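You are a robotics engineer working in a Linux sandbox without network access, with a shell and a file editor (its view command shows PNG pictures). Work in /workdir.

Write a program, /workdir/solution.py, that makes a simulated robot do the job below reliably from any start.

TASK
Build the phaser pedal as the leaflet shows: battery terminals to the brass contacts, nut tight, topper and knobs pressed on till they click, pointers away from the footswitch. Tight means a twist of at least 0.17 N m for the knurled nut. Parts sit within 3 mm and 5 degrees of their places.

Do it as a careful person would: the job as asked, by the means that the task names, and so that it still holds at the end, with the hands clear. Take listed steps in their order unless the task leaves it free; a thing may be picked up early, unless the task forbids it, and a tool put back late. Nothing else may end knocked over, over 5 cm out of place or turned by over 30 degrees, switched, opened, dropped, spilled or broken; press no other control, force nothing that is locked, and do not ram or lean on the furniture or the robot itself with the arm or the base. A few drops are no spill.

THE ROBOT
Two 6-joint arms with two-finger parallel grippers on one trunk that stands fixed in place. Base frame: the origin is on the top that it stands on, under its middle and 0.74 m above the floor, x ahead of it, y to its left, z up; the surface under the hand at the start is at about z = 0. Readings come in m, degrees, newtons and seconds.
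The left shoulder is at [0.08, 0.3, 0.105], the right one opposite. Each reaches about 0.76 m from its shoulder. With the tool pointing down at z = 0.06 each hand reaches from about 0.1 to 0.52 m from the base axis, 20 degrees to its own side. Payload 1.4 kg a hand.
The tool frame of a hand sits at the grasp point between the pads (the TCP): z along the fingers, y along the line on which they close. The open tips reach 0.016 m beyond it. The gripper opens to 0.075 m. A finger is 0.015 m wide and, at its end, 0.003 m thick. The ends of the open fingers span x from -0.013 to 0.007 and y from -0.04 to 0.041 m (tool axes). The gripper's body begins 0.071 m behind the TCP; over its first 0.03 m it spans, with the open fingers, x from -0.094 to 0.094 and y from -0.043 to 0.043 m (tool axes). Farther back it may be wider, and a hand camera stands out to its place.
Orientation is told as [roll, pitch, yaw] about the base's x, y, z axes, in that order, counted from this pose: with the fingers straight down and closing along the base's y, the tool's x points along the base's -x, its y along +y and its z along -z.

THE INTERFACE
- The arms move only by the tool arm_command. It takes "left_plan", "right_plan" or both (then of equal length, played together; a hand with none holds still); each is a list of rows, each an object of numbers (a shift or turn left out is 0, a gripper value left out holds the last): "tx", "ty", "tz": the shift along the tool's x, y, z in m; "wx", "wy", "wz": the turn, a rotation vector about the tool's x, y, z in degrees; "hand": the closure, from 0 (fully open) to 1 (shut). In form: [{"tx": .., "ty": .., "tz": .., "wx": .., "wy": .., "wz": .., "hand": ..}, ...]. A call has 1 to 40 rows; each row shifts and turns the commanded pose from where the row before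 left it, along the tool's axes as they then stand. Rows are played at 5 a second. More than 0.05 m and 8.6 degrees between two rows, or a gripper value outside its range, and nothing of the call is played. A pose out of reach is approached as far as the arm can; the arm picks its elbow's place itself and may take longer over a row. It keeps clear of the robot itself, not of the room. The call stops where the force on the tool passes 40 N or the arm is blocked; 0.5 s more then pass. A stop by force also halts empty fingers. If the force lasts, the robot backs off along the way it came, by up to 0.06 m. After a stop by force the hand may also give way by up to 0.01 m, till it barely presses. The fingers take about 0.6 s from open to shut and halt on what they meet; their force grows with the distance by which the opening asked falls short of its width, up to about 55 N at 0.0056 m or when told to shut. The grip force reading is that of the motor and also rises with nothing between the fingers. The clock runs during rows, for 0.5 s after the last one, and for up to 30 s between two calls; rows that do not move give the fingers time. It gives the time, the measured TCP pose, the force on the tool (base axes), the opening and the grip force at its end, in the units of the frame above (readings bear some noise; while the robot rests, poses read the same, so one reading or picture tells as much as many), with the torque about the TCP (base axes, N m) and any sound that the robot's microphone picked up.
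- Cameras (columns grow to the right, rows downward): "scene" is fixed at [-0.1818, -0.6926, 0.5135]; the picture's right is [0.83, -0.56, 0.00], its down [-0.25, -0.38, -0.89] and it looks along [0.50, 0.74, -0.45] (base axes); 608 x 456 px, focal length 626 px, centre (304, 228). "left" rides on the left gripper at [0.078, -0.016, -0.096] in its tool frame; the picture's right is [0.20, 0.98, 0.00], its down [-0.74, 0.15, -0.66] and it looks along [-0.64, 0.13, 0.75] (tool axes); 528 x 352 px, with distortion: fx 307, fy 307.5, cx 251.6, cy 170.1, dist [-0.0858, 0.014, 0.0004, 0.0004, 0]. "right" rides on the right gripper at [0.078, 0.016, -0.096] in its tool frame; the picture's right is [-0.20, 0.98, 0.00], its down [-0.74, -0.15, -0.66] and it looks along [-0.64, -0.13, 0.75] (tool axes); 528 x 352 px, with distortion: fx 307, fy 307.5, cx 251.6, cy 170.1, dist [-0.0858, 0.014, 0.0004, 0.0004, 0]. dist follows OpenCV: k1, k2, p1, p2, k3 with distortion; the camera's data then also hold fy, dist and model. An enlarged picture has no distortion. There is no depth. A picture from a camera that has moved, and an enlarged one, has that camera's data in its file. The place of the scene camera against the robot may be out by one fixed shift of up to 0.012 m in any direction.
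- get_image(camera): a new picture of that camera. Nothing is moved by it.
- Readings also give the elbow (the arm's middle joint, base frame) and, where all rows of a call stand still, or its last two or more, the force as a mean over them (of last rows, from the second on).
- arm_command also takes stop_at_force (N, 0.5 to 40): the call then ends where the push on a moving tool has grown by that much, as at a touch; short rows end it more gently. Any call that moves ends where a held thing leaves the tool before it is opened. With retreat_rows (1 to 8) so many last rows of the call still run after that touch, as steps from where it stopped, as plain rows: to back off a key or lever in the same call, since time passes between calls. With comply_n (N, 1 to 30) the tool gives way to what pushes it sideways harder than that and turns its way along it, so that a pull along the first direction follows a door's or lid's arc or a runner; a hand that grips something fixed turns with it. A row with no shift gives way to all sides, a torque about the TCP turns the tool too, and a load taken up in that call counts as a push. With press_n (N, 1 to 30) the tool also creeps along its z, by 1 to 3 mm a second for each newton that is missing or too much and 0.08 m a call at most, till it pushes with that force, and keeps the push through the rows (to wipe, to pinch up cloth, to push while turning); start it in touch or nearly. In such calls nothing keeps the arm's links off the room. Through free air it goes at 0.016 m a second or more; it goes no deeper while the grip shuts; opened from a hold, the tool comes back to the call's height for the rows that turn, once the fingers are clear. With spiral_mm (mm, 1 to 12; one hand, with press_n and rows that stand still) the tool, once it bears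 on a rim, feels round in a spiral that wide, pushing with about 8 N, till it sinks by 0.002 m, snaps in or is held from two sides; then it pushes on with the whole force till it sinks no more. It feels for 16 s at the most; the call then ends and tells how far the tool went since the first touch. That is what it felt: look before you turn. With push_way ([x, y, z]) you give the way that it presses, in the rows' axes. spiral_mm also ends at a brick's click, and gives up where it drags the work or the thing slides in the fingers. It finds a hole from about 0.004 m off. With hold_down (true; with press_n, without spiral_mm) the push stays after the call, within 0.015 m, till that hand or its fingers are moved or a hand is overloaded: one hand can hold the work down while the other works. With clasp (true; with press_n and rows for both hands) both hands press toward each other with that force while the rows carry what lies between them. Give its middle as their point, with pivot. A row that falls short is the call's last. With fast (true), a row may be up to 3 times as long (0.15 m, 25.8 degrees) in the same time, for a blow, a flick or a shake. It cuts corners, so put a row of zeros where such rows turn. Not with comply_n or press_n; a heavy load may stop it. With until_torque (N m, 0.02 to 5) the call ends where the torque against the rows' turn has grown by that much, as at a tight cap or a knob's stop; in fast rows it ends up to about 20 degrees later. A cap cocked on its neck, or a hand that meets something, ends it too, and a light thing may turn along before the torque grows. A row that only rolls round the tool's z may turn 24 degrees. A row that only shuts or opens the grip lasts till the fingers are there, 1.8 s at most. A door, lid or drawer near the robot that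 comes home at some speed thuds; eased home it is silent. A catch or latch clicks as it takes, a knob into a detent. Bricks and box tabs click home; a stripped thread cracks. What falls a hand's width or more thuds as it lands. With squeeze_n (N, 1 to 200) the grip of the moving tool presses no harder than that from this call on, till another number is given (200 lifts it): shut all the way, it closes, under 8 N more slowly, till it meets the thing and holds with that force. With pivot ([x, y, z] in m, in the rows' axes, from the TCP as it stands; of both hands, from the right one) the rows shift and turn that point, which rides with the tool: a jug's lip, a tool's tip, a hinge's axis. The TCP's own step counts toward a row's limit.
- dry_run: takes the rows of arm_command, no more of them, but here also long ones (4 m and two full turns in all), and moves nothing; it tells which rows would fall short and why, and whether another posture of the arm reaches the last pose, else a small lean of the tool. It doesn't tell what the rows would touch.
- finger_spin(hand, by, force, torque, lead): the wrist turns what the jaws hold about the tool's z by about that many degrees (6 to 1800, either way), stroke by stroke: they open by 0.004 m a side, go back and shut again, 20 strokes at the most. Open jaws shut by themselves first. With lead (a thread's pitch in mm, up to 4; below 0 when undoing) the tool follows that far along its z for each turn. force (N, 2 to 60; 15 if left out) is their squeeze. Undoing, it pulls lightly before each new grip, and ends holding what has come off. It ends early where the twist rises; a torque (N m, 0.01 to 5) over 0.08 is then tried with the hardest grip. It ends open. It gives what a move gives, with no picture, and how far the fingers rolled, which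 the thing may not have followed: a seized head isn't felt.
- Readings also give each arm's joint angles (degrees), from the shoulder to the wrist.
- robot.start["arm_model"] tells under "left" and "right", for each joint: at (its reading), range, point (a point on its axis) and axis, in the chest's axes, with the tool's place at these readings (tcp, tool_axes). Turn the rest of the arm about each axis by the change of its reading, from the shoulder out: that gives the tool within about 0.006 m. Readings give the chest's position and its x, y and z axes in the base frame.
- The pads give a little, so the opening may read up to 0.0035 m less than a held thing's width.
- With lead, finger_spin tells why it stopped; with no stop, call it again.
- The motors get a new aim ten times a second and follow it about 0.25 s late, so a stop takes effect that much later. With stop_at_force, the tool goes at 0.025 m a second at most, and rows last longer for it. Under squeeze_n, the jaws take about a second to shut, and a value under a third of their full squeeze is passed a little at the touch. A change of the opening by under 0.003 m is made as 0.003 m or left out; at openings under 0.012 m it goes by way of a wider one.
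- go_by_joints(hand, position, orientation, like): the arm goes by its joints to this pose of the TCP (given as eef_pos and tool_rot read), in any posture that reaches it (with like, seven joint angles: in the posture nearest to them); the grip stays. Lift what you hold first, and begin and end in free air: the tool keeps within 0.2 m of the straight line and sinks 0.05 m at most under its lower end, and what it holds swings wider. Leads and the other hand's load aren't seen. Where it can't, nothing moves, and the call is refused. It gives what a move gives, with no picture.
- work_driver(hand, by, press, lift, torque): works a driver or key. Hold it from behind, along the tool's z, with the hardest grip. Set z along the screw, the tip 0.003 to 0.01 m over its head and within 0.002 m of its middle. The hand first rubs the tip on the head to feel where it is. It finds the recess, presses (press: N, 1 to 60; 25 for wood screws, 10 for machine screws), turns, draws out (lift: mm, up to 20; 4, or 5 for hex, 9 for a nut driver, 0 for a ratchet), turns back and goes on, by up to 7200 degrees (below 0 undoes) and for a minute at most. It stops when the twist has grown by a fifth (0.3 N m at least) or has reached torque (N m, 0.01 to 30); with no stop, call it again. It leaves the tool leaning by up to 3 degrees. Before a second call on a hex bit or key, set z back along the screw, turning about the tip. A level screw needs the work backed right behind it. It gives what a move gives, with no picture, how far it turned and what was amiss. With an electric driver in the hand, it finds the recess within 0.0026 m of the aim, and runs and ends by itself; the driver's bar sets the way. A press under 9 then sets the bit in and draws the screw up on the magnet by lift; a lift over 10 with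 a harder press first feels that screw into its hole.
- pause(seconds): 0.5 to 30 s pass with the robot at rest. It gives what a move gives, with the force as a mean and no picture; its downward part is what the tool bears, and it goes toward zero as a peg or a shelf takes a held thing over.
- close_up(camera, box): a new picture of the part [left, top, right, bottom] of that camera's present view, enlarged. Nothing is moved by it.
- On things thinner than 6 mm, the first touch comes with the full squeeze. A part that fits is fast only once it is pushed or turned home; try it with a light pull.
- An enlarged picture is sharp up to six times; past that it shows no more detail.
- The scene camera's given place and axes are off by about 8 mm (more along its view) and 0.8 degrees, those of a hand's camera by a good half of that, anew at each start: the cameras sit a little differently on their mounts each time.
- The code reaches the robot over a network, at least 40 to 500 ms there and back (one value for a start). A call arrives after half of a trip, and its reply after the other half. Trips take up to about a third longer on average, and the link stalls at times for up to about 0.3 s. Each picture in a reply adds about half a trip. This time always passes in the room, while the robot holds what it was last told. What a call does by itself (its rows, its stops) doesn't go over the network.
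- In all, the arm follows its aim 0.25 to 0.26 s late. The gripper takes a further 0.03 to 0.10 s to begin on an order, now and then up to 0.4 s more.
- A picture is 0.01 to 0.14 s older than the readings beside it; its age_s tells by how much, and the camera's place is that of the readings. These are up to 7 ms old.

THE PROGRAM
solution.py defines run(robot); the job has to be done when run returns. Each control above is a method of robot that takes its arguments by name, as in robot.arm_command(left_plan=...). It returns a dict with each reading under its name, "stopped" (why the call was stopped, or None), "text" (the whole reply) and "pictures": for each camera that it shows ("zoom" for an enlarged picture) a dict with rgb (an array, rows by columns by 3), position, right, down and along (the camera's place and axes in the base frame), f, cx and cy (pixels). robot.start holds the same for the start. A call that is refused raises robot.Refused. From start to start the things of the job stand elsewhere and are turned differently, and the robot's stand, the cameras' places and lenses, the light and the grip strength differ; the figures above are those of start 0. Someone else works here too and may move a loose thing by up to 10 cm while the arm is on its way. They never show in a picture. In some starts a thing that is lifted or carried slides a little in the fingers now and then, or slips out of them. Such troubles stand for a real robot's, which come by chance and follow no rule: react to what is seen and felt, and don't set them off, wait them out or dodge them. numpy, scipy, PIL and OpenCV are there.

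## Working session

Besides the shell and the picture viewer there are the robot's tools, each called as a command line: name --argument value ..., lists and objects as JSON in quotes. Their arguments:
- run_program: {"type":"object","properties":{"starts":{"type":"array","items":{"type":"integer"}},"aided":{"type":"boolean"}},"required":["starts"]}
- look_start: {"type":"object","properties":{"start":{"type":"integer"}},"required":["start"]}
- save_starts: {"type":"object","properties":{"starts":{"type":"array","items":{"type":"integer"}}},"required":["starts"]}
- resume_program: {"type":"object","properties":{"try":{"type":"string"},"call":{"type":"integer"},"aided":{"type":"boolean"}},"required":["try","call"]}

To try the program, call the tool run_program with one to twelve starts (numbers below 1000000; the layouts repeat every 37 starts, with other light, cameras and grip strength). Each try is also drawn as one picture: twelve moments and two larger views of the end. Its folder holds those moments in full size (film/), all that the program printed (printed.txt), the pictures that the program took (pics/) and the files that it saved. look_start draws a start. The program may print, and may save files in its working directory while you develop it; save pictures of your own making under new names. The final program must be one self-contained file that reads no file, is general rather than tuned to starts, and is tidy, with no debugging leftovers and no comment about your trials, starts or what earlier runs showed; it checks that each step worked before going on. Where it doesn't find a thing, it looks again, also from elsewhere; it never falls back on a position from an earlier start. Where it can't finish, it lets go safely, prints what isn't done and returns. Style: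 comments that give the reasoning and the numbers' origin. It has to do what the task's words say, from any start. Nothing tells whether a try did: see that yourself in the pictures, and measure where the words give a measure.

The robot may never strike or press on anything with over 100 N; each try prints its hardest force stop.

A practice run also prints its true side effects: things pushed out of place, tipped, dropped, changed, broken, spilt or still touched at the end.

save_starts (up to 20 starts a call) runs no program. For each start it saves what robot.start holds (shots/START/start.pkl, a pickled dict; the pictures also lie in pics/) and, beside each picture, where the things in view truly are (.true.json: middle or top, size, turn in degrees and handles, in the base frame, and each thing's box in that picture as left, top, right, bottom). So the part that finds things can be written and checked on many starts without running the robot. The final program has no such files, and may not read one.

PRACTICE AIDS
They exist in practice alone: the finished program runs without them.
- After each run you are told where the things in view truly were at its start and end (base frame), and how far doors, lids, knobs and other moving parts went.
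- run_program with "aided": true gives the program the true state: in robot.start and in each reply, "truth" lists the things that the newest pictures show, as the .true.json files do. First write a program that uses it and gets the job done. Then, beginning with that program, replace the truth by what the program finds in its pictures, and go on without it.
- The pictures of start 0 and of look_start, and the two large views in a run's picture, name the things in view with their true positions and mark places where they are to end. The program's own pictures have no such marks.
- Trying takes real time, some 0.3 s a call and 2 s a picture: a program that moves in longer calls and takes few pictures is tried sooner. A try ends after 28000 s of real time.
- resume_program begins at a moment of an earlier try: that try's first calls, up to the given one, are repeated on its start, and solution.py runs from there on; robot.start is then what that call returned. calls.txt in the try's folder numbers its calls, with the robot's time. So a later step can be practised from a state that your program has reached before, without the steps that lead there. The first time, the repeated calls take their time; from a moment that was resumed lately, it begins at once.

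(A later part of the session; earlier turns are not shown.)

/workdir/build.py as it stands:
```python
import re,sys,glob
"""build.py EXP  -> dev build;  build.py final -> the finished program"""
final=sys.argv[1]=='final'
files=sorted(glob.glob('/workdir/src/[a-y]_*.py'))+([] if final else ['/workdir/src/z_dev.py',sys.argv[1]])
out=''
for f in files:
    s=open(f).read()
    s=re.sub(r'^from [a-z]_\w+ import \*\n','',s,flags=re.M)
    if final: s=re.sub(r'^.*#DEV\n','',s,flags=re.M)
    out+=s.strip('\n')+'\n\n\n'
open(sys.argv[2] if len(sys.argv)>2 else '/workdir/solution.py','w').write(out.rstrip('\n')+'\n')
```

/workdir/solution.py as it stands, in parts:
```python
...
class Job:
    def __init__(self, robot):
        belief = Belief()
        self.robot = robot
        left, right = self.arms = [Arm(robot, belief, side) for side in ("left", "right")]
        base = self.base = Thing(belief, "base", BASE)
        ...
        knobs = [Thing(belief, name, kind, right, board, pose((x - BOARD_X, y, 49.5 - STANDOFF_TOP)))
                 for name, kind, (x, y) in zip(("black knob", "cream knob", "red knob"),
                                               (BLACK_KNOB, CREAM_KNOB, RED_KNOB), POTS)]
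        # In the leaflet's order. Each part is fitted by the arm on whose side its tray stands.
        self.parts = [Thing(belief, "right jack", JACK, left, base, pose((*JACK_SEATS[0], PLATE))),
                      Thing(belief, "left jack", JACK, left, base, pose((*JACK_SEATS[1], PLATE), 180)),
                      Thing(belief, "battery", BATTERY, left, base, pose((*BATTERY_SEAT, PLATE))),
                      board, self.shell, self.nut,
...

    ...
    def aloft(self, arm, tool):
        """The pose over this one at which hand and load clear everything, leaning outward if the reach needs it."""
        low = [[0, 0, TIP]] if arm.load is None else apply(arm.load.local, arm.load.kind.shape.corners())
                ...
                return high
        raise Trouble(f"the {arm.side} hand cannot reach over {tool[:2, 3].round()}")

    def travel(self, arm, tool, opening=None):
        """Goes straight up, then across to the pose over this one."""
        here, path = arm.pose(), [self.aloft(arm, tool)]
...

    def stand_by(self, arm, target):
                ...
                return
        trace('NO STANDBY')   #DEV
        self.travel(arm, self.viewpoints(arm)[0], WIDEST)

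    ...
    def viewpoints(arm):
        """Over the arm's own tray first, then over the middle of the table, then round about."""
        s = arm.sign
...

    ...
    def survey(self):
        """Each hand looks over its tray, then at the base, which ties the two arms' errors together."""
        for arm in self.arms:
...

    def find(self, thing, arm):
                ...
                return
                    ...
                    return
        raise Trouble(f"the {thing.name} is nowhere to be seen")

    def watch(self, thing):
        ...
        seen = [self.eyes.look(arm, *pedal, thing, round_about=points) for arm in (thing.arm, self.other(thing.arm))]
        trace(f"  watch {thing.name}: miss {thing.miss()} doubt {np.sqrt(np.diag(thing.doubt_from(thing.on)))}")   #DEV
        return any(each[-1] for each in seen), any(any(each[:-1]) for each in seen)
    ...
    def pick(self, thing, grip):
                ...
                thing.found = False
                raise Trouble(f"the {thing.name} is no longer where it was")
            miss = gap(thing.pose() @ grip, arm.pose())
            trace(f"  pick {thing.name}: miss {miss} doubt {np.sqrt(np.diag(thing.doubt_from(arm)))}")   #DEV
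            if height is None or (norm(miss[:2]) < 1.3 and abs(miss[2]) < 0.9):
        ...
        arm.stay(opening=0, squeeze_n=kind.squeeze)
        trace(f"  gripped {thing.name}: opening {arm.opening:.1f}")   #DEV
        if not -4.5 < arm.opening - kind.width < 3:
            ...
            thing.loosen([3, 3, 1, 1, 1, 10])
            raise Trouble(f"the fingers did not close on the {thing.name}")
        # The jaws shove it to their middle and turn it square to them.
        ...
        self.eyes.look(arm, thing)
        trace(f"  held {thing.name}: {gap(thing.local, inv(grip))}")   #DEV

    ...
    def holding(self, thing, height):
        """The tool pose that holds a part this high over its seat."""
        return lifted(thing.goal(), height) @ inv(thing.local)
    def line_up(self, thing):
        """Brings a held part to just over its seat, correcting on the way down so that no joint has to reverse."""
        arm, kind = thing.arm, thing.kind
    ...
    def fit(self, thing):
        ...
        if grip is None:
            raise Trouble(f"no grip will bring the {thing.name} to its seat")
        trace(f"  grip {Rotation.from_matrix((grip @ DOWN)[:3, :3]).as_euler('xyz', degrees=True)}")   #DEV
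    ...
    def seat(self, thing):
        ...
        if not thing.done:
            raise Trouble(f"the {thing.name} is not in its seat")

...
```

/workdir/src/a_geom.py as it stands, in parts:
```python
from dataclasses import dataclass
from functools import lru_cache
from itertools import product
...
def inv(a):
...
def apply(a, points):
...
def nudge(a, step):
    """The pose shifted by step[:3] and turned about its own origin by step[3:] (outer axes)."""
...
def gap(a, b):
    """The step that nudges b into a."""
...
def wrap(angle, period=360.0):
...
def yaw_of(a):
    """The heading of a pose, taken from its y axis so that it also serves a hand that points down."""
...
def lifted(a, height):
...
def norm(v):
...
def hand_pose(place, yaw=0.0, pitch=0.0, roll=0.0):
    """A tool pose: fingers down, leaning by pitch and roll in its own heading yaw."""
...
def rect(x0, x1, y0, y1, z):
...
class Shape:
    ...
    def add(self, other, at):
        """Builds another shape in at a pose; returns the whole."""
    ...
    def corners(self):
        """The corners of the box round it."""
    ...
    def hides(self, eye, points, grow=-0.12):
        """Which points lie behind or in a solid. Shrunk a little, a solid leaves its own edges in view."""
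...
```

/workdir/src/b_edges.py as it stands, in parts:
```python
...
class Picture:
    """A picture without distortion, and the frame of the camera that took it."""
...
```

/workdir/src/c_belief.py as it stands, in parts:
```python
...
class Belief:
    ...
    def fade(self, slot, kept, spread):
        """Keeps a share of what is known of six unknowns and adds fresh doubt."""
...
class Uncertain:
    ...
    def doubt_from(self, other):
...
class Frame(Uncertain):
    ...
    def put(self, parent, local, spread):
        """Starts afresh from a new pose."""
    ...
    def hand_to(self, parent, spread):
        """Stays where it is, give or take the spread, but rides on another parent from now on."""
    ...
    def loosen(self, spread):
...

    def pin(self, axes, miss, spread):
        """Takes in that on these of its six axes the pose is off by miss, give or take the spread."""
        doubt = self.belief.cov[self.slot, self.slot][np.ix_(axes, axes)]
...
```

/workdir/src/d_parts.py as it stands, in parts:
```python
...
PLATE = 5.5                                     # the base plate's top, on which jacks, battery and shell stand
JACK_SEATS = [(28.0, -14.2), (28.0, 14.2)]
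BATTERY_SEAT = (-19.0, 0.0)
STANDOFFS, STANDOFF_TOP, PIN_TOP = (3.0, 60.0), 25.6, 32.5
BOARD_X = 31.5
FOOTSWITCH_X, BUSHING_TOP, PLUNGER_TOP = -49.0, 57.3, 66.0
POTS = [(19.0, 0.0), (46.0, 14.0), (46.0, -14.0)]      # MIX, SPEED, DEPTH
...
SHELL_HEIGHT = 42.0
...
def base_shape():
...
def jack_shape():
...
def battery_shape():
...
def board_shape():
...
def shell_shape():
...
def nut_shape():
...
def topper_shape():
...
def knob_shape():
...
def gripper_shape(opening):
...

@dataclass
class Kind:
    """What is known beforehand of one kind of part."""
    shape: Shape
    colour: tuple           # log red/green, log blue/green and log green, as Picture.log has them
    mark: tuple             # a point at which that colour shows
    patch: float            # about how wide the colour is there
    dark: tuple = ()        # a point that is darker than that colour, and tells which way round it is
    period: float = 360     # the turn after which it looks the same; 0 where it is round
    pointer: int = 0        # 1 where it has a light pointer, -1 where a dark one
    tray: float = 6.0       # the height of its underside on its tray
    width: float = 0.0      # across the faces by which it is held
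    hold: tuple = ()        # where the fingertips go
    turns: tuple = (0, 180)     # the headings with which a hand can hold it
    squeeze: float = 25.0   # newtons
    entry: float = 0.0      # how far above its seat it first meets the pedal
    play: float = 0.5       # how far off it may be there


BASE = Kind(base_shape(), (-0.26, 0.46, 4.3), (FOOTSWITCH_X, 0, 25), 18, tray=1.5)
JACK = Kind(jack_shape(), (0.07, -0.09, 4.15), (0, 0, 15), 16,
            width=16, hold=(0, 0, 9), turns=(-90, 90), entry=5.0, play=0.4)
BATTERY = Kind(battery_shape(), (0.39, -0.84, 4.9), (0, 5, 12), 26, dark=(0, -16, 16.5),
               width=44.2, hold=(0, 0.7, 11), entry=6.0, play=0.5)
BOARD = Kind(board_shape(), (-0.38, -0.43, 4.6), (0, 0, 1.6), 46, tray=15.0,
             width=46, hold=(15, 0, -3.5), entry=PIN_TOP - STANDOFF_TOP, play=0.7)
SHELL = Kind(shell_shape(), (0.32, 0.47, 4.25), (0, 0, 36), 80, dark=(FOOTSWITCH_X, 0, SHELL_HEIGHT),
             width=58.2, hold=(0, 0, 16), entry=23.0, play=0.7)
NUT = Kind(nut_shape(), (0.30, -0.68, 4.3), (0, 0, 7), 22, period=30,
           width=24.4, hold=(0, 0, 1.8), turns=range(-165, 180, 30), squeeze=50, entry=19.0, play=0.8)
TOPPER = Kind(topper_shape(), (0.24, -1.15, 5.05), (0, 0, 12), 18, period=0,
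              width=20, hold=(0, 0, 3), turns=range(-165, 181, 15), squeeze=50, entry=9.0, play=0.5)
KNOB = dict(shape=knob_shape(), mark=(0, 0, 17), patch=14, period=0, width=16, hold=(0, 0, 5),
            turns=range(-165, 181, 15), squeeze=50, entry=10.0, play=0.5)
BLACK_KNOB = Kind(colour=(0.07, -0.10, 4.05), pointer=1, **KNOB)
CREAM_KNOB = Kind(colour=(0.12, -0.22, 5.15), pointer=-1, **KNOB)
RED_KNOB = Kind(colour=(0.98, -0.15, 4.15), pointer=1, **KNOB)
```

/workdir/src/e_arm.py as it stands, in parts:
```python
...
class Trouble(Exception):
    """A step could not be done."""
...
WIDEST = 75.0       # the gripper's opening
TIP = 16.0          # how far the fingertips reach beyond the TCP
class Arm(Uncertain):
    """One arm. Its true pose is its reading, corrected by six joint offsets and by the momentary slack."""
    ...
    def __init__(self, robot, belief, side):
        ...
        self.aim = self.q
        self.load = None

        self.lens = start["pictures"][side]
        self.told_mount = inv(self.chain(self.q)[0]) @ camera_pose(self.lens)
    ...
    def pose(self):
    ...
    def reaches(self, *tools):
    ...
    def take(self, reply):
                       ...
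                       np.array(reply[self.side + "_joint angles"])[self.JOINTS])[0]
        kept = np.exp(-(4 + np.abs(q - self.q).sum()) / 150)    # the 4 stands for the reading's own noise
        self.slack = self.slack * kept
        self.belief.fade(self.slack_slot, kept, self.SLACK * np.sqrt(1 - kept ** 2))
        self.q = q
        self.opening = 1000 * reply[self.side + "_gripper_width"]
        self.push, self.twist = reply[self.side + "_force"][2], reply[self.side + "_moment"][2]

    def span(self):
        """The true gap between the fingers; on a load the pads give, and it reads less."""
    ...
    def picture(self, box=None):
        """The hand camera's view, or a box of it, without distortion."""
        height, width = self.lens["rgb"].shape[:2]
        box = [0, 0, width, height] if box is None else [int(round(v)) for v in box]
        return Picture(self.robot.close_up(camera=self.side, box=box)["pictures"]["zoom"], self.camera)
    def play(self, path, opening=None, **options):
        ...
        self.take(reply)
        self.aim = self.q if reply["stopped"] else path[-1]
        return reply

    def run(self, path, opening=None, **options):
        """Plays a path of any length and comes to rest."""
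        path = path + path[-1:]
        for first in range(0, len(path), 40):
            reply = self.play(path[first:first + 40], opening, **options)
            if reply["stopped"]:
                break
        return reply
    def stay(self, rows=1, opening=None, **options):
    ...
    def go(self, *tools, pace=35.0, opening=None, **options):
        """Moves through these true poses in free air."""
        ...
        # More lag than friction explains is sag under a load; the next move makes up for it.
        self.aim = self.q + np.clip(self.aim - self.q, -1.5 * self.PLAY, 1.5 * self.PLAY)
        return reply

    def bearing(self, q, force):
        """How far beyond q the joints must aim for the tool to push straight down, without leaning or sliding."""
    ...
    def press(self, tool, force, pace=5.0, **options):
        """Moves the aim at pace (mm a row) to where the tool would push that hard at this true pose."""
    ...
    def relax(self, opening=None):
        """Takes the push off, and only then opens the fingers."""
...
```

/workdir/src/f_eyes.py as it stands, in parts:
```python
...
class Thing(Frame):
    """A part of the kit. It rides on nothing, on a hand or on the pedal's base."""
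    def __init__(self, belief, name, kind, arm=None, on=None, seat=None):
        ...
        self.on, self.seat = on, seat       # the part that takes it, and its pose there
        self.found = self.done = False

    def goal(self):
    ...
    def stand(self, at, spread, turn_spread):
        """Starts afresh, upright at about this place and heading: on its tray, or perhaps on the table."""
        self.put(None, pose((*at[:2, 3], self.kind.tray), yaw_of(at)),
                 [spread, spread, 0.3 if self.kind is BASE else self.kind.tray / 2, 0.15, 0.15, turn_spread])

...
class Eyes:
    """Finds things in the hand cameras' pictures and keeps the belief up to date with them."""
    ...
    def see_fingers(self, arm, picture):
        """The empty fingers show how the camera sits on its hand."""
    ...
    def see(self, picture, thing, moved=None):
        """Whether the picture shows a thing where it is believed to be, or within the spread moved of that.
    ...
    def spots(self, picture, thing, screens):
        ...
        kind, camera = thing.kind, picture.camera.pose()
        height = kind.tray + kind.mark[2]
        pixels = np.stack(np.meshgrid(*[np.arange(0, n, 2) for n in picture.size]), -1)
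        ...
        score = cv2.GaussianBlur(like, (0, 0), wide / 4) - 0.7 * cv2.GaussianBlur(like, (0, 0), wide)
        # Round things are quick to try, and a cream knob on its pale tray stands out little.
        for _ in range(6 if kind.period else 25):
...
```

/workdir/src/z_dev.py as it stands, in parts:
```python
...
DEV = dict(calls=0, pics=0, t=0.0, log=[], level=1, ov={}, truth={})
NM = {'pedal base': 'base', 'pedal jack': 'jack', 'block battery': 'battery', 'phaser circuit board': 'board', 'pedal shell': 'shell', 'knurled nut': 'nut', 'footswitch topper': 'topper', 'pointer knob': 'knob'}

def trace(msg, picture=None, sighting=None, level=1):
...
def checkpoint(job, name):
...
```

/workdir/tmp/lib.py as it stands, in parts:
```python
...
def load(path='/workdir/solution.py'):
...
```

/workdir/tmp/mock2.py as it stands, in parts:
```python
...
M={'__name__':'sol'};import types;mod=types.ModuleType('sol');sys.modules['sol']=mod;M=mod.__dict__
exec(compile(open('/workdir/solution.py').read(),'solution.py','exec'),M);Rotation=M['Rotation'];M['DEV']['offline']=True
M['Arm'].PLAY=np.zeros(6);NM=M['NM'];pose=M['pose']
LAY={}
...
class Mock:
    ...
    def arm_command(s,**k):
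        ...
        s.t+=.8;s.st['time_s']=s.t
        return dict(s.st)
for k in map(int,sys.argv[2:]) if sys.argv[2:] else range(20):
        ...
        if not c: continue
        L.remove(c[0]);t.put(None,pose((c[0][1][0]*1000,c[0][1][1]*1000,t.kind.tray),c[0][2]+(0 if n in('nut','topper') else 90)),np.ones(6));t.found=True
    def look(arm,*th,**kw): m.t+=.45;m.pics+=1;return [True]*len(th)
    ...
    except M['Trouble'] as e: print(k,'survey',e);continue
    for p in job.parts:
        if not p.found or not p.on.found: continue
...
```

```bash
cd /workdir; ls runs/028_start1/pics | sed 's/^[0-9]*_//' | sort | uniq -c; ls runs/014_start1/pics | sed 's/^[0-9]*_//' | sort | uniq -c; for r in runs/01[2-4]_* runs/02*; do echo $r $(tail -1 $r/printed.txt) $(tail -1 $r/calls.txt | cut -c1-60) $(ls $r/pics | grep -c zoom.png); done; nproc; uptime
```

```text
     45 zoom.json
     45 zoom.png
      1 left.json
      1 left.png
      1 right.json
      1 right.png
      1 scene.json
      1 scene.png
    129 zoom.json
    129 zoom.png
runs/012_start10 <run_path>.Trouble: the left hand cannot reach [175. 215. 165.] 0
runs/012_start11 <run_path>.Trouble: the left hand cannot reach [175. 215. 165.] 0
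runs/012_start13 <run_path>.Trouble: the left hand cannot reach [175. 215. 165.] 0
runs/012_start2 <run_path>.Trouble: the left hand cannot reach [175. 215. 165.] 0
runs/012_start37 <run_path>.Trouble: the left hand cannot reach [175. 215. 165.] 0
runs/012_start4 <run_path>.Trouble: the left hand cannot reach [175. 215. 165.] 0
runs/012_start5 <run_path>.Trouble: the left hand cannot reach [175. 215. 165.] 0
runs/012_start6 <run_path>.Trouble: the left hand cannot reach [175. 215. 165.] 0
runs/012_start7 <run_path>.Trouble: the left hand cannot reach [175. 215. 165.] 0
runs/012_start9 <run_path>.Trouble: the left hand cannot reach [175. 215. 165.] 0
runs/013_start10 11 15.9 s close_up 6
runs/013_start13 11 20.2 s close_up 6
runs/013_start15 11 16.3 s close_up 6
runs/013_start18 11 17.6 s close_up 6
runs/013_start2 11 18.6 s close_up 6
runs/013_start37 11 15.6 s close_up 6
runs/013_start5 11 18.4 s close_up 6
runs/013_start7 11 16.2 s close_up 6
runs/014_start1 real 375.7406814098358 cpu 32.241935002 211 225.1 s close_up 129
runs/014_start8 real 99.07586097717285 cpu 18.306005955 51 80.2 s close_up 33
runs/020_start1 real 304.60465240478516 cpu 6.231707559 335 431.9 s close_up 27
runs/021_start1 real 109.61413145065308 cpu 2.31273646 271 294.6 s arm_command 9
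runs/022_start1 real 475.3252775669098 cpu 4.692136456 356 429.7 s arm_command 19
runs/023_start1 real 138.03498530387878 cpu 1.030438498 352 420.8 s arm_command 1
runs/024_start1 real 162.3040919303894 cpu 0.969076465 387 472.1 s arm_command 0
runs/025_start1 real 299.85358238220215 cpu 13.878693297 479 538.8 s close_up 69
runs/026_start1 real 267.2347106933594 cpu 1.24914472 116 185.7 s arm_command 0
runs/026_start8 real 291.31054306030273 cpu 1.138391924 116 213.7 s arm_command 0
runs/027_start1 real 541.647732257843 cpu 1.947896883 555 770.9 s arm_command 1
runs/028_start1 real 414.4007692337036 cpu 9.801690126 535 635.6 s close_up 45
2
 10:00:52 up  3:23,  0 users,  load average: 0.00, 0.02, 0.00tail: cannot open 'runs/012_start10/calls.txt' for reading: No such file or directory
tail: cannot open 'runs/012_start11/calls.txt' for reading: No such file or directory
tail: cannot open 'runs/012_start13/calls.txt' for reading: No such file or directory
tail: cannot open 'runs/012_start2/calls.txt' for reading: No such file or directory
tail: cannot open 'runs/012_start37/calls.txt' for reading: No such file or directory
tail: cannot open 'runs/012_start4/calls.txt' for reading: No such file or directory
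tail: cannot open 'runs/012_start5/calls.txt' for reading: No such file or directory
tail: cannot open 'runs/012_start6/calls.txt' for reading: No such file or directory
tail: cannot open 'runs/012_start7/calls.txt' for reading: No such file or directory
tail: cannot open 'runs/012_start9/calls.txt' for reading: No such file or directory
ls: cannot access 'runs/024_start1/pics': No such file or directory
```

```bash
cd /workdir; cp -r src tmp/src_v1; python3 - <<'EOF'
import re
def sub(path, old, new, count=1):
    s=open(path).read()
    assert s.count(old)>=1,(path,old)
    open(path,'w').write(s.replace(old,new,count))
sub('src/a_geom.py','from dataclasses import dataclass\n','from dataclasses import dataclass, replace\n')
s=open('src/c_belief.py').read(); s=s[:s.index('\n    def pin(')]; open('src/c_belief.py','w').write(s)
s=open('src/d_parts.py').read()
s=s[:s.index('@dataclass')]+'''@dataclass
class Kind:
    """What is known beforehand of one kind of part."""
    shape: Shape
    colour: tuple           # log red/green, log blue/green and log green, as Picture.log has them
    mark: tuple             # a point at which that colour shows
    patch: float            # about how wide the colour is there
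    dark: tuple = ()        # a point that is darker than that colour, and tells which way round it is
    period: float = 360     # the turn after which it looks the same; 0 where it is round
    pointer: int = 0        # 1 where it has a light pointer, -1 where a dark one
    stands: tuple = (6.0, 3.0)      # the height of its underside, give or take: on its tray or else on the table
    width: float = 0.0      # across the faces by which it is held
    hold: tuple = ()        # where the fingertips go
    turns: tuple = (0, 180)     # the headings with which a hand can hold it
    squeeze: float = 25.0   # newtons
    entry: float = 0.0      # how far above its seat it first meets the pedal
    rest: float = 0.0       # how far above its seat it stops under a light push
    snaps: bool = False


ANY_WAY = range(-165, 181, 15)
BASE = Kind(base_shape(), (-0.26, 0.46, 4.3), (FOOTSWITCH_X, 0, 25), 18, stands=(1.5, 0.3))
JACK = Kind(jack_shape(), (0.07, -0.09, 4.15), (0, 0, 15), 16,
            width=16, hold=(0, 0, 9), turns=(-90, 90), entry=5.0)
BATTERY = Kind(battery_shape(), (0.39, -0.84, 4.9), (0, 5, 12), 26, dark=(0, -16, 16.5),
               width=44.2, hold=(0, 0.7, 11), entry=6.0)
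BOARD = Kind(board_shape(), (-0.38, -0.43, 4.6), (0, 0, 1.6), 46, stands=(15.0, 7.5),
             width=46, hold=(15, 0, -3.5), entry=PIN_TOP - STANDOFF_TOP)
SHELL = Kind(shell_shape(), (0.32, 0.47, 4.25), (0, 0, 36), 80, dark=(FOOTSWITCH_X, 0, SHELL_HEIGHT),
             width=58.2, hold=(0, 0, 16), entry=23.0)
NUT = Kind(nut_shape(), (0.30, -0.68, 4.3), (0, 0, 7), 22, period=30,
           width=24.0, hold=(0, 0, 1.8), turns=ANY_WAY, squeeze=50, entry=19.0, rest=6.4)
TOPPER = Kind(topper_shape(), (0.24, -1.15, 5.05), (0, 0, 12), 18, period=0,
              width=20, hold=(0, 0, 3), turns=ANY_WAY, squeeze=50, entry=9.0, rest=1.3, snaps=True)
KNOB = dict(shape=knob_shape(), mark=(0, 0, 17), patch=14, period=0,
            width=16, hold=(0, 0, 5), turns=ANY_WAY, squeeze=50, entry=10.3, rest=1.5, snaps=True)
BLACK_KNOB = Kind(colour=(0.07, -0.10, 4.05), pointer=1, **KNOB)
CREAM_KNOB = Kind(colour=(0.12, -0.22, 5.15), pointer=-1, **KNOB)
RED_KNOB = Kind(colour=(0.98, -0.15, 4.15), pointer=1, **KNOB)
'''
open('src/d_parts.py','w').write(s)
sub('src/f_eyes.py','''        self.put(None, pose((*at[:2, 3], self.kind.tray), yaw_of(at)),
                 [spread, spread, 0.3 if self.kind is BASE else self.kind.tray / 2, 0.15, 0.15, turn_spread])''',
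'''        height, height_spread = self.kind.stands
        self.put(None, pose((*at[:2, 3], height), yaw_of(at)), [spread, spread, height_spread, 0.15, 0.15, turn_spread])''')
sub('src/f_eyes.py','kind.tray + kind.mark[2]','kind.stands[0] + kind.mark[2]')
sub('src/e_arm.py','''        height, width = self.lens["rgb"].shape[:2]
''','''        self.forget(0.99)       # even at rest the joints creep, by some tenths of a millimetre a minute
        height, width = self.lens["rgb"].shape[:2]
''')
sub('src/e_arm.py','''        kept = np.exp(-(4 + np.abs(q - self.q).sum()) / 150)    # the 4 stands for the reading's own noise
        self.slack = self.slack * kept
        self.belief.fade(self.slack_slot, kept, self.SLACK * np.sqrt(1 - kept ** 2))
        self.q = q
''','''        self.forget(np.exp(-(8 + np.abs(q - self.q).sum()) / 150))      # the 8 stands for the reading's own noise
        self.q = q
''')
sub('src/e_arm.py','''    def span(self):''','''    def forget(self, kept):
        self.slack = self.slack * kept
        self.belief.fade(self.slack_slot, kept, self.SLACK * np.sqrt(1 - kept ** 2))

    def span(self):''')
sub('src/e_arm.py','''        self.aim = self.q if reply["stopped"] else path[-1]
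        return reply
''','''        self.aim = self.q if reply["stopped"] else path[-1]
        self.heard += [line for line in reply["text"].splitlines() if line.startswith("heard")]
        # The pads give by 3.5 mm at most; fingers that have closed further than that have lost their hold.
        if self.load is not None and self.opening < self.load.kind.width - 6:
            lost, self.load = self.load, None
            lost.hand_to(None, np.ones(6))
            lost.found = False
            raise Trouble(f"the {lost.name} slipped out of the fingers")
        return reply
''')
sub('src/e_arm.py','''        self.load = None

''','''        self.load, self.heard = None, []

''')
sub('src/e_arm.py','''        self.aim = self.q + np.clip(self.aim - self.q, -1.5 * self.PLAY, 1.5 * self.PLAY)
        return reply
''','''        self.aim = self.q + np.clip(self.aim - self.q, -1.5 * self.PLAY, 1.5 * self.PLAY)
        if reply["stopped"] or norm(gap(tools[-1], self.pose())[:3]) > 25:
            raise Trouble(f"the {self.side} hand was held up on its way")
''')
EOF
cat > src/g_job.py <<'EOF'
from f_eyes import *


# ---------------------------------------------------------------------------------------------
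# The job.
# ---------------------------------------------------------------------------------------------

CROSSING = 88.0     # the finished pedal is 73 mm tall, and after a long move a hand may hang 10 mm low
UP = np.array([0.0, 0.0, 1.0])


class Job:
    def __init__(self, robot):
        belief = Belief()
        self.robot = robot
        left, right = self.arms = [Arm(robot, belief, side) for side in ("left", "right")]
        base = self.base = Thing(belief, "base", BASE)
        board = self.board = Thing(belief, "circuit board", BOARD, left, base, pose((BOARD_X, 0, STANDOFF_TOP)))
        self.shell = Thing(belief, "shell", SHELL, right, base, pose((0, 0, PLATE)))
        self.nut = Thing(belief, "nut", NUT, right, base, pose((FOOTSWITCH_X, 0, PLATE + SHELL_HEIGHT)))
        knobs = [Thing(belief, name, kind, right, board, pose((x - BOARD_X, y, 49.5 - STANDOFF_TOP)))
                 for name, kind, (x, y) in zip(("black knob", "cream knob", "red knob"),
                                               (BLACK_KNOB, CREAM_KNOB, RED_KNOB), POTS)]
        # In the leaflet's order. Each part is fitted by the arm on whose side its tray stands.
        self.parts = [Thing(belief, "right jack", JACK, left, base, pose((*JACK_SEATS[0], PLATE))),
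                      Thing(belief, "left jack", JACK, left, base, pose((*JACK_SEATS[1], PLATE), 180)),
                      Thing(belief, "battery", BATTERY, left, base, pose((*BATTERY_SEAT, PLATE))),
                      board, self.shell, self.nut,
                      Thing(belief, "topper", TOPPER, right, base, pose((FOOTSWITCH_X, 0, 58.0))), *knobs]
        self.eyes = Eyes(belief, self.arms, [base] + self.parts)

    def other(self, arm):
        return self.arms[arm is self.arms[0]]

    # -- Getting about ------------------------------------------------------------------------

    def aloft(self, arm, tool):
        """The pose over this one at which hand and load clear everything, leaning outward if the reach needs it."""
        low = [[0, 0, TIP]] if arm.load is None else apply(arm.load.local, arm.load.kind.shape.corners())
        outward = tool[:3, 3] - arm.points[0]
        axis = np.cross(outward, UP) / norm(outward[:2])
        for lean in range(0, 45, 3):
            high = nudge(tool, np.r_[0, 0, 0, lean * axis])
            high = lifted(high, max(0, CROSSING - apply(high, low)[:, 2].min()))
            if arm.reaches(high, lifted(high, 10)):
                return high
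        raise Trouble(f"the {arm.side} hand cannot reach over {tool[:2, 3].round()}")

    def travel(self, arm, tool, opening=None):
        """Goes straight up, then across to the pose over this one."""
        here, path = arm.pose(), [self.aloft(arm, tool)]
        if here[2, 3] < self.aloft(arm, here)[2, 3] - 8:
            path.insert(0, self.aloft(arm, here))
        arm.go(*path, opening=opening)

    def stand_by(self, arm):
        """Stands aside, where its camera sees the pedal from another side, just past the tips of the open fingers.
        From 430 mm it sees a quarter of a millimetre, and leaves the working hand room to turn."""
        target, eye = self.base.pose()[:3, 3] + 40 * UP, arm.told_mount[:3, 3]
        ray = (np.array([0, 0, TIP + 8]) - eye) / norm(np.array([0, 0, TIP + 8]) - eye)
        way = target[:2] - arm.points[0, :2]
        for distance, pitch, swing, roll in product((430, 380, 340), (-20, -28, -12), (0, 12, -12, 24, -24, 36, -36),
                                                    (0, 20, -20)):
            tool = hand_pose((0, 0, 0), np.degrees(np.arctan2(way[1], way[0])) + swing * arm.sign, pitch)
            tool = tool @ nudge(np.eye(4), np.r_[0, 0, 0, roll * ray])
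            tool[:3, 3] = target - apply(tool, eye + distance * ray)
            # It keeps away from its own shoulder and from the mast between the shoulders.
            if (norm(tool[:2, 3] - arm.points[0, :2]) > 110 and norm(tool[:2, 3]) > 140
                    and arm.reaches(tool, lifted(tool, 10))):
                trace(f'  standby {distance} {pitch} {swing} {roll} {tool[:3, 3]}')   #DEV
                if norm(gap(tool, arm.pose())) > 30 or arm.opening < WIDEST - 5:
                    self.travel(arm, tool, WIDEST)
                return
        trace('NO STANDBY')   #DEV
        self.travel(arm, self.viewpoints(arm)[0], WIDEST)

    # -- Finding things -----------------------------------------------------------------------

    @staticmethod
    def viewpoints(arm):
        """Over the arm's own tray first, then over the middle of the table, then round about."""
        s = arm.sign
        return [hand_pose(place, yaw, -3) for place, yaw in (
            ((180, s * 215, 155), 0), ((200, s * 60 - 30, 145), -s * 50), ((240, s * 200, 145), s * 5),
            ((190, s * 290, 150), -s * 25), ((190, s * 130, 145), s * 25), ((200, s * 10, 135), -s * 10),
            ((290, s * 120, 140), -s * 35), ((170, s * 340, 150), s * 10), ((300, s * 300, 140), -s * 15),
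            ((300, s * 200, 145), -s * 100))]

    def look_round(self, arm, wanted):
        """Takes a wide picture, checks the loose things in it and searches it for the wanted ones."""
        picture = arm.picture()
        if arm.load is None:
            self.eyes.see_fingers(arm, picture)
        for thing in self.eyes.things:
            if thing.found and thing.parent is None and self.eyes.see(picture, thing) is False:
                if thing is not self.base and self.eyes.look(arm, thing)[0] is False:
                    thing.found = False
        return [thing.found or self.search(arm, picture, thing) for thing in wanted]

    def search(self, arm, picture, thing):
        """As Eyes.search, but the base is sought as the pedal now looks, with all that has been fitted to it."""
        fitted = [part for part in self.parts if part.parent is thing]
        if not fitted:
            return self.eyes.search(arm, picture, thing)
        shape = Shape().add(BASE.shape, np.eye(4))
        for part in fitted:
            shape.add(part.kind.shape, part.local)
            part.found = False
        thing.kind = replace(BASE, shape=shape)
        if self.shell in fitted:
            thing.kind = replace(thing.kind, colour=SHELL.colour, patch=SHELL.patch, mark=SHELL.mark + PLATE * UP)
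        try:
            return self.eyes.search(arm, picture, thing)
        finally:
            thing.kind = BASE
            for part in fitted:
                part.found = True

    def survey(self):
        """Each hand looks over its tray, then at the base, which ties the two arms' errors together."""
        for arm in self.arms:
            # The leaflet and other things stand close ahead of the hands, so they draw straight back first.
            arm.go(hand_pose((330, arm.sign * 290, 130)), self.viewpoints(arm)[0])
            self.look_round(arm, self.loose(arm))
            arm.go(self.viewpoints(arm)[1])
            self.look_round(arm, [self.base] + self.loose(arm))
            if arm is self.arms[0]:
                arm.go(self.viewpoints(arm)[2])
                self.look_round(arm, [self.base] + self.loose(arm))

    def loose(self, arm):
        """The parts that an arm has still to fetch; the large ones first, as they may hide the small."""
        return sorted((part for part in self.parts if part.arm is arm and part.parent is None),
                      key=lambda part: -part.kind.patch)

    def find(self, thing, arm):
        """Searches for a thing from where the hands are, then from one viewpoint after another."""
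        thing.found = False
        for seeker in (arm, self.other(arm)):
            if self.search(seeker, seeker.picture(), thing):
                return
        for seeker in (arm, self.other(arm)):
            self.travel(self.other(seeker), self.viewpoints(self.other(seeker))[0])
            for view in self.viewpoints(seeker):
                self.travel(seeker, view, WIDEST if seeker.load is None else None)
                if self.look_round(seeker, [thing])[0]:
                    return
        raise Trouble(f"the {thing.name} is nowhere to be seen")

    def watch(self, thing):
        """Both cameras look at a part and at the pedal round its seat. Returns the step from the seat to the part."""
        pedal = [part for part in (self.shell, self.board) if part.done] + [self.base]
        points = np.vstack([thing.corners(), apply(thing.goal(), np.vstack([rect(-35, 35, -30, 30, 0),
                                                                            thing.kind.shape.corners()]))])
        seen = [self.eyes.look(arm, *pedal, thing, round_about=points) for arm in (thing.arm, self.other(thing.arm))]
        trace(f"  watch {thing.name}: miss {thing.miss()} doubt {np.sqrt(np.diag(thing.doubt_from(thing.on)))}")   #DEV
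        if not any(any(each[:-1]) for each in seen):
            self.base.found = False
            raise Trouble("the pedal is no longer where it was")
        if not any(each[-1] for each in seen):
            thing.found = thing.arm.load is thing
            raise Trouble(f"the {thing.name} is not where it should be")
        return thing.miss()

    # -- Picking up ---------------------------------------------------------------------------

    def room_for(self, thing, tool, opening, margin):
        """Whether the open fingers can come straight down to this pose without meeting another part."""
        outlines = np.array(gripper_shape(opening).solids[:-1], object)
        points = np.vstack([np.linspace(corners[:4], corners[4:], 5).reshape(-1, 3) for corners in outlines])
        points = apply(tool, points.astype(float))
        for other in self.eyes.things:
            back = inv(other.pose())
            if other.found and other is not thing and other.kind.shape.hides(
                    apply(back, tool[:3, 3] + 5000 * UP), apply(back, points), margin).any():
                return False
        return True

    def grip_for(self, thing):
        """The plainest tool pose, in a part's own axes, that can take it where it is and bring it to its seat."""
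        kind, arm = thing.kind, thing.arm
        at, goal = thing.pose(), lifted(thing.goal(), kind.rest)
        ways = [(turn, lean) for turn in kind.turns for lean in ((0,) if kind is NUT else range(0, 31, 5))]
        for margin in (2.0, 0.0):
            for turn, lean in sorted(ways, key=lambda way: way[1] + 0.1 * abs(way[0])):
                grip = hand_pose(kind.hold, turn, -lean) @ pose((0, 0, -TIP))
                # The room above the seat is for the look before the part goes in, and for the arm's sag.
                if (arm.reaches(at @ grip, lifted(at @ grip, 35), goal @ grip, lifted(goal @ grip, kind.entry + 22))
                        and self.room_for(thing, at @ grip, kind.width + 12, margin)
                        and (not kind.snaps or self.room_for(thing, goal @ grip, kind.width + 9, margin))):
                    trace(f"  grip {thing.name} {turn} {lean} {margin}")   #DEV
                    return grip
        raise Trouble(f"no grip will bring the {thing.name} to its seat")

    def fetch(self, thing):
        """Goes over a part, makes sure that it and its neighbours are still there, and picks it up."""
        arm, kind = thing.arm, thing.kind
        opening = min(kind.width + (14 if thing.parent is None else 9), WIDEST)
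        self.travel(arm, thing.pose() @ self.grip_for(thing), opening)
        self.look_round(arm, self.loose(arm))
        if not thing.found:
            raise Trouble(f"the {thing.name} is no longer where it was")
        grip = self.grip_for(thing)
        if norm(gap(self.aloft(arm, thing.pose() @ grip), arm.pose())) > 15:
            self.travel(arm, thing.pose() @ grip)
        # It comes down in stages and looks each time.
        above = np.ptp(kind.shape.corners()[:, 2]) - kind.hold[2] + 8
        for height in (above, 0, 0, 0, None):
            if not self.eyes.look(arm, thing)[0]:
                thing.found = False
                raise Trouble(f"the {thing.name} is no longer where it was")
            miss = gap(thing.pose() @ grip, arm.pose())
            trace(f"  pick {thing.name}: miss {miss} doubt {np.sqrt(np.diag(thing.doubt_from(arm)))}")   #DEV
            if height is None or (norm(miss[:2]) < 1.5 and abs(miss[2]) < 1.0):
                break
            arm.go(lifted(thing.pose() @ grip, height), pace=15)
        arm.stay(opening=0, squeeze_n=kind.squeeze)
        trace(f"  gripped {thing.name}: opening {arm.opening:.1f}")   #DEV
        if not -4.5 < arm.opening - kind.width < 3:
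            arm.stay(opening=opening)
            thing.loosen([3, 3, 1, 1, 1, 10])
            raise Trouble(f"the fingers did not close on the {thing.name}")
        if thing.parent is None:
            thing.home = thing.pose()
        # The jaws shove it to their middle and turn it square to them.
        shove = np.array([0.4, 0.4, 0.3, 1.0, 1.0, 1.5])
        shove[1] += abs((arm.pose()[:3, 1] @ miss[:3]))
        thing.hand_to(arm, shove)
        arm.load = thing
        self.eyes.look(arm, thing)
        trace(f"  held {thing.name}: {gap(thing.local, inv(grip))}")   #DEV

    # -- Fitting ------------------------------------------------------------------------------

    def holding(self, thing, height):
        """The tool pose that holds a part this high over its seat."""
        return lifted(thing.goal(), height) @ inv(thing.local)

    def line_up(self, thing):
        """Brings a held part to just over its seat, correcting on the way down so that no joint has to reverse."""
        arm, entry = thing.arm, thing.kind.entry
        for height in (10, 5, 3.5, 3.5, None):
            miss = self.watch(thing)
            # The chamfers of pockets, pins and shafts lead in what is off by a millimetre.
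            if height is None or (miss[2] < entry + 7 and norm(miss[:2]) < 0.9):
                return
            arm.go(self.holding(thing, entry + height), pace=15)

    def push(self, thing, height, force, pace=5.0):
        """Pushes a held part toward this height over its seat; the pedal and the part may give a little."""
        thing.arm.press(self.holding(thing, height), force, pace)
        self.base.loosen([0.3, 0.3, 0, 0, 0, 0.2])
        thing.loosen([0.2, 0.2, 0.25, 0.5, 0.5, 0.5])

    def insert(self, thing):
        """Lowers a held part into its seat with a light push. Where it lands on a rim it is lifted and aimed anew."""
        arm, kind = thing.arm, thing.kind
        self.travel(arm, self.holding(thing, kind.entry + 12))
        for _ in range(6):
            self.line_up(thing)
            # In stages of 7 mm, so that a part that is caught meets 3 N more at most.
            stages = int(np.ceil((kind.entry - kind.rest) / 7))
            for height in np.linspace(kind.entry, kind.rest, stages + 1)[1:]:
                self.push(thing, height, 4, pace=2.5)
                trace(f"  lowered {thing.name} to {height:.1f}: {thing.miss()} F {arm.push}")   #DEV
                if thing.miss()[2] > height + 4:
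                    break
            else:
                self.push(thing, kind.rest, 7)
            if self.watch(thing)[2] < kind.rest + 1.5:
                return
            trace(f"{thing.name} caught at {thing.miss()}")   #DEV
            arm.go(self.holding(thing, kind.entry + 10), pace=10)
        raise Trouble(f"the {thing.name} will not go into its seat")

    def snap(self, thing):
        """Presses harder step by step till the part clicks."""
        arm = thing.arm
        arm.heard.clear()
        for force in (11, 15, 18, 21, 24, 27):
            self.push(thing, thing.miss()[2], force)
            trace(f"  press {force}: F {arm.push} {thing.miss()} {arm.heard}")   #DEV
            if any("snap" in sound or "click" in sound for sound in arm.heard):
                return
        raise Trouble(f"the {thing.name} did not click")

    def over_nut(self, heading):
        """The fingertips just above the nut's foot, and so far above the shell that they cannot drag on it."""
        height = max(self.nut.miss()[2] + 1, 5)
        return hand_pose(self.nut.goal()[:3, 3] + (height + TIP) * UP, heading)

    def tighten(self):
        """Turns the nut down, stroke by stroke, till the wrist feels about twice the twist that is asked for."""
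        nut, arm = self.nut, self.nut.arm
        if norm(gap(self.over_nut(0), arm.pose())[:3]) > 15:
            self.travel(arm, self.over_nut(0), 40)
            self.watch(nut)
            arm.go(lifted(self.over_nut(0), 20), pace=15)
        for _ in range(18):     # 6.4 mm of thread of 1 mm pitch take 11 strokes of 210 degrees
            # The wrist rolls 118 degrees either way from the heading of the arm itself.
            way = nut.pose()[:2, 3] - arm.points[0, :2]
            middle, heading = np.degrees(np.arctan2(way[1], way[0])), yaw_of(arm.pose())
            swing = [turn for turn in range(-115, 116, 5) if arm.reaches(self.over_nut(middle + turn))]
            if len(swing) < 12:
                raise Trouble("the hand has no room to turn the nut")
            start, sweep = middle + swing[-2], swing[-2] - swing[1]
            arm.roll(self.over_nut(heading), wrap(heading - middle) - swing[-2], 20)
            self.base.loosen([1, 1, 0, 0, 0, 1])
            lift = self.watch(nut)[2]
            if norm(gap(arm.pose(), self.over_nut(start))[:3]) > 2.5:
                arm.go(self.over_nut(start), pace=10)
            arm.stay(opening=0, squeeze_n=200)
            if abs(arm.opening - NUT.width) > 4:
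                raise Trouble("the fingers did not close on the nut")
            turned, twists = self.stroke(self.over_nut(start), sweep, lift)
            trace(f"  stroke from {lift:.2f}: {turned:.0f} of {sweep} {np.array(twists)}")   #DEV
            nut.put(self.base, pose(nut.seat[:3, 3] + (lift - turned / 360) * UP, yaw_of(nut.local) - turned),
                    [0.3, 0.3, 0.3, 0.5, 0.5, 4])
            arm.relax(40)
            if len(twists) > 1 and np.mean(twists[-2:]) > 0.27:
                return
        raise Trouble("the nut does not get tight")

    def stroke(self, begin, sweep, lift):
        """Turns the gripped nut clockwise. Returns how far, and the twists that were read once it began to bind."""
        arm, turned, twists = self.nut.arm, 0.0, []
        # It runs free till a millimetre above the shell, and that much is done in one go.
        free = min(sweep, 360 * (lift - 1.0))
        if free > 30:
            arm.roll(begin, free, 20, 5)
            turned = free
        # The twist rises by 0.02 N m a degree at most. A push of 16 N keeps the pedal from turning along below 0.5 N m.
        while turned < sweep - 5 and len(twists) < 5 and not (len(twists) > 1 and twists[-1] > 0.36):
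            step = min(sweep - turned, 20 if arm.twist < 0.12 else 6)
            arm.press(begin @ pose(yaw=turned + step), 16, pace=6)
            turned += step
            trace(f"   turn {turned:.0f} M {arm.twist} F {arm.push} w {arm.opening:.1f}")   #DEV
            if arm.twist > 0.2:
                twists.append(arm.twist)
        return turned, twists

    def let_go(self, thing, parent):
        """Eases the push and opens the fingers a little."""
        arm = thing.arm
        thing.hand_to(parent, [0.5, 0.5, 1, 1.5, 1.5, 1.5])
        arm.load = None
        arm.relax(40 if thing is self.nut else min(thing.kind.width + 9, WIDEST))

    def fit(self, thing):
        """Takes a part from wherever it has got to into its seat, and checks it there with the hand lifted off."""
        arm, kind = thing.arm, thing.kind
        for each in (self.base, thing):
            if not each.found:
                self.find(each, self.other(arm) if arm.load else arm)
        self.stand_by(self.other(arm))
        if not thing.fast:
            if arm.load is None:
                self.fetch(thing)
            self.insert(thing)
            checkpoint(self, "in " + thing.name)   #DEV
            if kind.snaps:
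                self.snap(thing)
            thing.fast = kind.snaps or kind is NUT
            self.let_go(thing, self.base)
        if kind is NUT:
            self.tighten()
        arm.go(self.aloft(arm, arm.pose()))
        self.base.loosen([1, 1, 0, 0, 0, 1])
        miss = self.watch(thing)
        # The task allows 3 mm and 5 degrees. Nut and topper may be turned any way.
        turn = miss[3:5] if kind in (NUT, TOPPER) else miss[3:]
        if norm(miss[:2]) > 2.3 or abs(miss[2]) > 1.5 or norm(turn) > 4:
            raise Trouble(f"the {thing.name} is not in its seat")
        thing.done = True
        trace(f"done {thing.name} {miss}")   #DEV
        checkpoint(self, "done " + thing.name)   #DEV

    def give_up(self, arm):
        """Sets a held part down where it was taken from, and lifts the hand clear."""
        if arm.load is not None:
            thing = arm.load
            tool = thing.home @ inv(thing.local)
            self.travel(arm, tool)
            arm.go(lifted(tool, 5), pace=15)
            arm.press(tool, 2)
            self.let_go(thing, None)
        elif arm.opening < 30:
            arm.relax(30)
        self.travel(arm, self.viewpoints(arm)[0])

    def build(self):
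        self.survey()
        for part in self.parts:
            for _ in range(5):
                try:
                    if not part.done:
                        self.fit(part)
                except Trouble as trouble:
                    print(f"Trying again: {trouble}.")
                    trace(f"  TROUBLE {trouble}")   #DEV
            if not part.done:
                return
EOF
python3 - <<'EOF'
def sub(path, old, new, count=1):
    s=open(path).read()
    assert s.count(old)>=1,(path,old)
    open(path,'w').write(s.replace(old,new,count))
sub('/workdir/src/f_eyes.py','''        self.found = self.done = False
''','''        self.found = self.fast = self.done = False      # fast: clicked on or on its thread, not to be lifted again
        self.home = None                    # where it was picked up
''')
sub('/workdir/src/d_parts.py','@dataclass\n','@dataclass(eq=False)\n')
EOF
cat > tmp/exp.py <<'EOF'
def main(robot):
    job = Job(robot)
    job.build()
    for arm in job.arms:
        job.give_up(arm)
EOF
python3 build.py tmp/exp.py
python3 - <<'EOF'
s=open('/workdir/tmp/mock2.py').read()
s=s.replace("t.kind.tray","t.kind.stands[0]")
s=s[:s.index("    for p in job.parts:")]+'''    def stay_hook(): pass
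    for p in job.parts:
        if not p.found or not p.on.found: continue
        m.w=p.kind.width
        try:
            g=job.grip_for(p)
            out.append(p.name[:5]+' %d/%d'%tuple(np.round(Rotation.from_matrix((g@M['DOWN'])[:3,:3]).as_euler('xyz',degrees=True)[[2,1]])))
            m.part=p;job.fit(p)
        except M['Trouble'] as e: out.append(str(e));p.arm.load=None
    print(k,round(m.t),m.pics,' | '.join(out))
'''
s=s.replace("        return dict(s.st)","""        p=getattr(s,'part',None);s.st['text']='heard: snap'
        s.st['right_moment']=[0,0,max(0,0.5-p.miss()[2])*2 if p is not None and p.kind is M['NUT'] else 0]
        return dict(s.st)""")
s=s.replace("M['Arm'].PLAY=np.zeros(6);","M['Arm'].PLAY=np.zeros(6);M['Arm'].STIFFNESS=M['Arm'].STIFFNESS*1e4;")
open('/workdir/tmp/mock2.py','w').write(s)
EOF
python3 tmp/mock2.py 1 0 | grep -v "pick\|watch\|lowered\|arm_command\|turn \|held\|gripped\|CHECK" | cut -c1-200; python3 tmp/mock2.py 0 2>&1 | cut -c1-260
```

```text
  5  15.0   grip right jack -90 0 2.0
  5  15.0   standby 380 -20 12 20 [  81.41 -166.75  203.4 ]
  6  17.6   grip right jack -90 0 2.0
  7  21.8   grip right jack -90 0 2.0
 18  46.6 done right jack [-0.  0. -0. -0. -0. -0.]
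 18  46.6   grip left jack 90 0 2.0
 18  46.6   standby 380 -20 12 20 [  81.41 -166.75  203.4 ]
 18  46.6   grip left jack 90 0 2.0
 19  55.3   grip left jack 90 0 2.0
 30  84.3 done left jack [-0.  0. -0. -0. -0. -0.]
 30  84.3   grip battery 0 0 2.0
 30  84.3   standby 380 -20 12 20 [  81.41 -166.75  203.4 ]
 30  84.3   grip battery 0 0 2.0
 31  90.0   grip battery 0 0 2.0
 42 114.8 done battery [ 0.  0. -0. -0. -0.  0.]
 42 114.8   grip circuit board 0 0 2.0
 42 114.8   standby 380 -20 12 20 [  81.41 -166.75  203.4 ]
 42 114.8   grip circuit board 0 0 2.0
 43 118.5   grip circuit board 0 0 2.0
 54 142.7 done circuit board [-0.  0. -0. -0. -0.  0.]
 54 142.7   grip shell 0 0 2.0
 54 142.7   standby 430 -20 0 -20 [109.92 142.53 232.32]
 55 147.4   grip shell 0 0 2.0
 56 150.2   grip shell 0 0 2.0
 70 178.0 done shell [ 0. -0. -0. -0. -0. -0.]
 70 178.0   grip nut 0 0 2.0
 70 178.0   standby 430 -20 0 -20 [109.92 142.53 232.32]
 70 178.0   grip nut 0 0 2.0
 71 181.9   grip nut 0 0 2.0
 85 214.0   stroke from 6.40: 220 of 220 []
 90 225.1   stroke from 5.79: 220 of 220 []
 95 236.2   stroke from 5.18: 220 of 220 []
100 247.3   stroke from 4.57: 220 of 220 []
105 258.4   stroke from 3.95: 220 of 220 []
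110 269.5   stroke from 3.34: 220 of 220 []
115 280.6   stroke from 2.73: 220 of 220 []
120 291.7   stroke from 2.12: 220 of 220 []
127 306.0   stroke from 1.51: 220 of 220 []
142 333.5   stroke from 0.90: 220 of 220 []
148 344.0   stroke from 0.29: 12 of 220 [0.42 0.42]
151 347.6 done nut [  0.    -0.     0.25   0.     0.   -52.  ]
151 347.6   grip topper 0 0 2.0
151 347.6   standby 430 -20 0 -20 [109.92 142.53 232.32]
151 347.6   grip topper 0 0 2.0
152 354.9   grip topper 0 0 2.0
162 377.5   press 11: F 0.3 [ 0.  -0.   1.3 -0.  -0.   0. ] ['heard: snap']
165 381.1 done topper [ 0.  -0.   1.3 -0.  -0.   0. ]
165 381.1   grip black knob 0 0 2.0
165 381.1   standby 430 -20 0 -20 [109.92 142.53 232.32]
165 381.1   grip black knob 0 0 2.0
166 385.0   grip black knob 0 0 2.0
176 407.0   press 11: F 0.3 [ 0.  -0.   1.5 -0.  -0.   0. ] ['heard: snap']
179 410.6 done black knob [ 0.  -0.   1.5 -0.  -0.   0. ]
179 410.6   grip cream knob 0 0 2.0
179 410.6   standby 430 -20 0 -20 [109.92 142.53 232.32]
179 410.6   grip cream knob 0 0 2.0
180 414.5   grip cream knob 0 0 2.0
190 436.9   press 11: F 0.3 [ 0.  -0.   1.5 -0.  -0.   0. ] ['heard: snap']
193 440.5 done cream knob [ 0.  -0.   1.5 -0.  -0.   0. ]
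193 440.5   grip red knob 0 0 2.0
193 440.5   standby 430 -20 0 -20 [109.92 142.53 232.32]
193 440.5   grip red knob 0 0 2.0
194 444.2   grip red knob 0 0 2.0
204 465.8   press 11: F 0.3 [ 0.  -0.   1.5 -0.  -0.   0. ] ['heard: snap']
207 469.4 done red knob [ 0.  -0.   1.5 -0.  -0.   0. ]
0 470 162 right -90/0 | left  90/0 | batte 0/0 | circu 0/0 | shell 0/0 | nut 0/0 | toppe 0/0 | black 0/0 | cream 0/0 | red k 0/0
0 470 162 right -90/0 | left  90/0 | batte 0/0 | circu 0/0 | shell 0/0 | nut 0/0 | toppe 0/0 | black 0/0 | cream 0/0 | red k 0/0
1 409 134 right -90/0 | left  90/0 | batte 0/0 | circu 0/0 | shell 0/0 | nut 0/0 | toppe 0/0 | black 0/0
2 463 162 right -90/0 | left  90/0 | batte 0/0 | circu 0/0 | shell 0/0 | nut 0/0 | toppe 0/0 | black 0/0 | cream 0/0 | red k 0/0
3 408 134 right -90/0 | left  90/0 | batte 0/0 | circu 0/0 | shell 0/0 | nut 0/0 | toppe 0/0 | black 0/0
4 467 162 right -90/0 | left  90/0 | batte 0/0 | circu 0/0 | shell 0/0 | nut 0/0 | toppe 0/0 | black 0/0 | cream 0/0 | red k 0/0
5 464 162 right -90/0 | left  90/0 | batte 0/0 | circu 0/0 | shell 0/0 | nut 0/0 | toppe 0/0 | black 0/0 | cream 0/0 | red k 0/0
6 468 162 right -90/0 | left  90/0 | batte 0/0 | circu 0/0 | shell 0/0 | nut 0/0 | toppe 0/0 | black 0/0 | cream 0/0 | red k 0/0
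7 463 162 right -90/-5 | left  90/0 | batte 0/0 | circu 0/0 | shell 0/0 | nut 0/0 | toppe 0/0 | black 0/0 | cream 0/0 | red k 0/0
8 465 162 right -90/0 | left  90/0 | batte 0/0 | circu 0/-5 | shell 0/0 | nut 0/0 | toppe 0/0 | black 0/0 | cream 0/0 | red k 0/0
9 472 162 right -90/0 | left  90/0 | batte 0/0 | circu 0/0 | shell 0/0 | nut 0/0 | toppe 0/0 | black 0/0 | cream 0/0 | red k 0/0
10 466 162 right -90/-5 | left  90/0 | batte 0/0 | circu 0/-5 | shell 0/0 | nut 0/0 | toppe 0/0 | black 0/0 | cream 0/0 | red k 0/0
11 408 134 right -90/0 | left  90/0 | batte 0/0 | circu 0/0 | shell 0/0 | nut 0/0 | black 0/0 | cream 0/0
12 468 162 right -90/0 | left  90/0 | batte 0/0 | circu 0/0 | shell 0/0 | nut 0/0 | toppe 0/0 | black 0/0 | cream 0/0 | red k 0/0
13 346 106 right -90/0 | left  90/0 | batte 0/0 | circu 0/0 | shell 0/0 | nut 0/0
14 466 162 right -90/0 | left  90/0 | batte 0/0 | circu 0/0 | shell 0/0 | nut 0/0 | toppe 0/0 | black 0/0 | cream 0/0 | red k 0/0
15 465 162 right -90/0 | left  90/0 | batte 0/0 | circu 0/0 | shell 0/0 | nut 0/0 | toppe 0/0 | black 0/0 | cream 0/0 | red k 0/0
16 405 134 right -90/0 | left  90/0 | batte 0/0 | circu 0/0 | shell 0/0 | nut 0/0 | toppe 0/0 | black 0/0
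17 466 162 right -90/0 | left  90/0 | batte 0/0 | circu 0/-5 | shell 0/0 | nut 0/0 | toppe 0/0 | black 0/0 | cream 0/0 | red k 0/0
18 347 106 right -90/0 | left  90/0 | batte 0/0 | circu 0/0 | shell 0/0 | nut 0/0
19 464 162 right -90/0 | left  90/0 | batte 0/0 | circu 0/0 | shell 0/0 | nut 0/0 | toppe 0/0 | black 0/0 | cream 0/0 | red k 0/0
```

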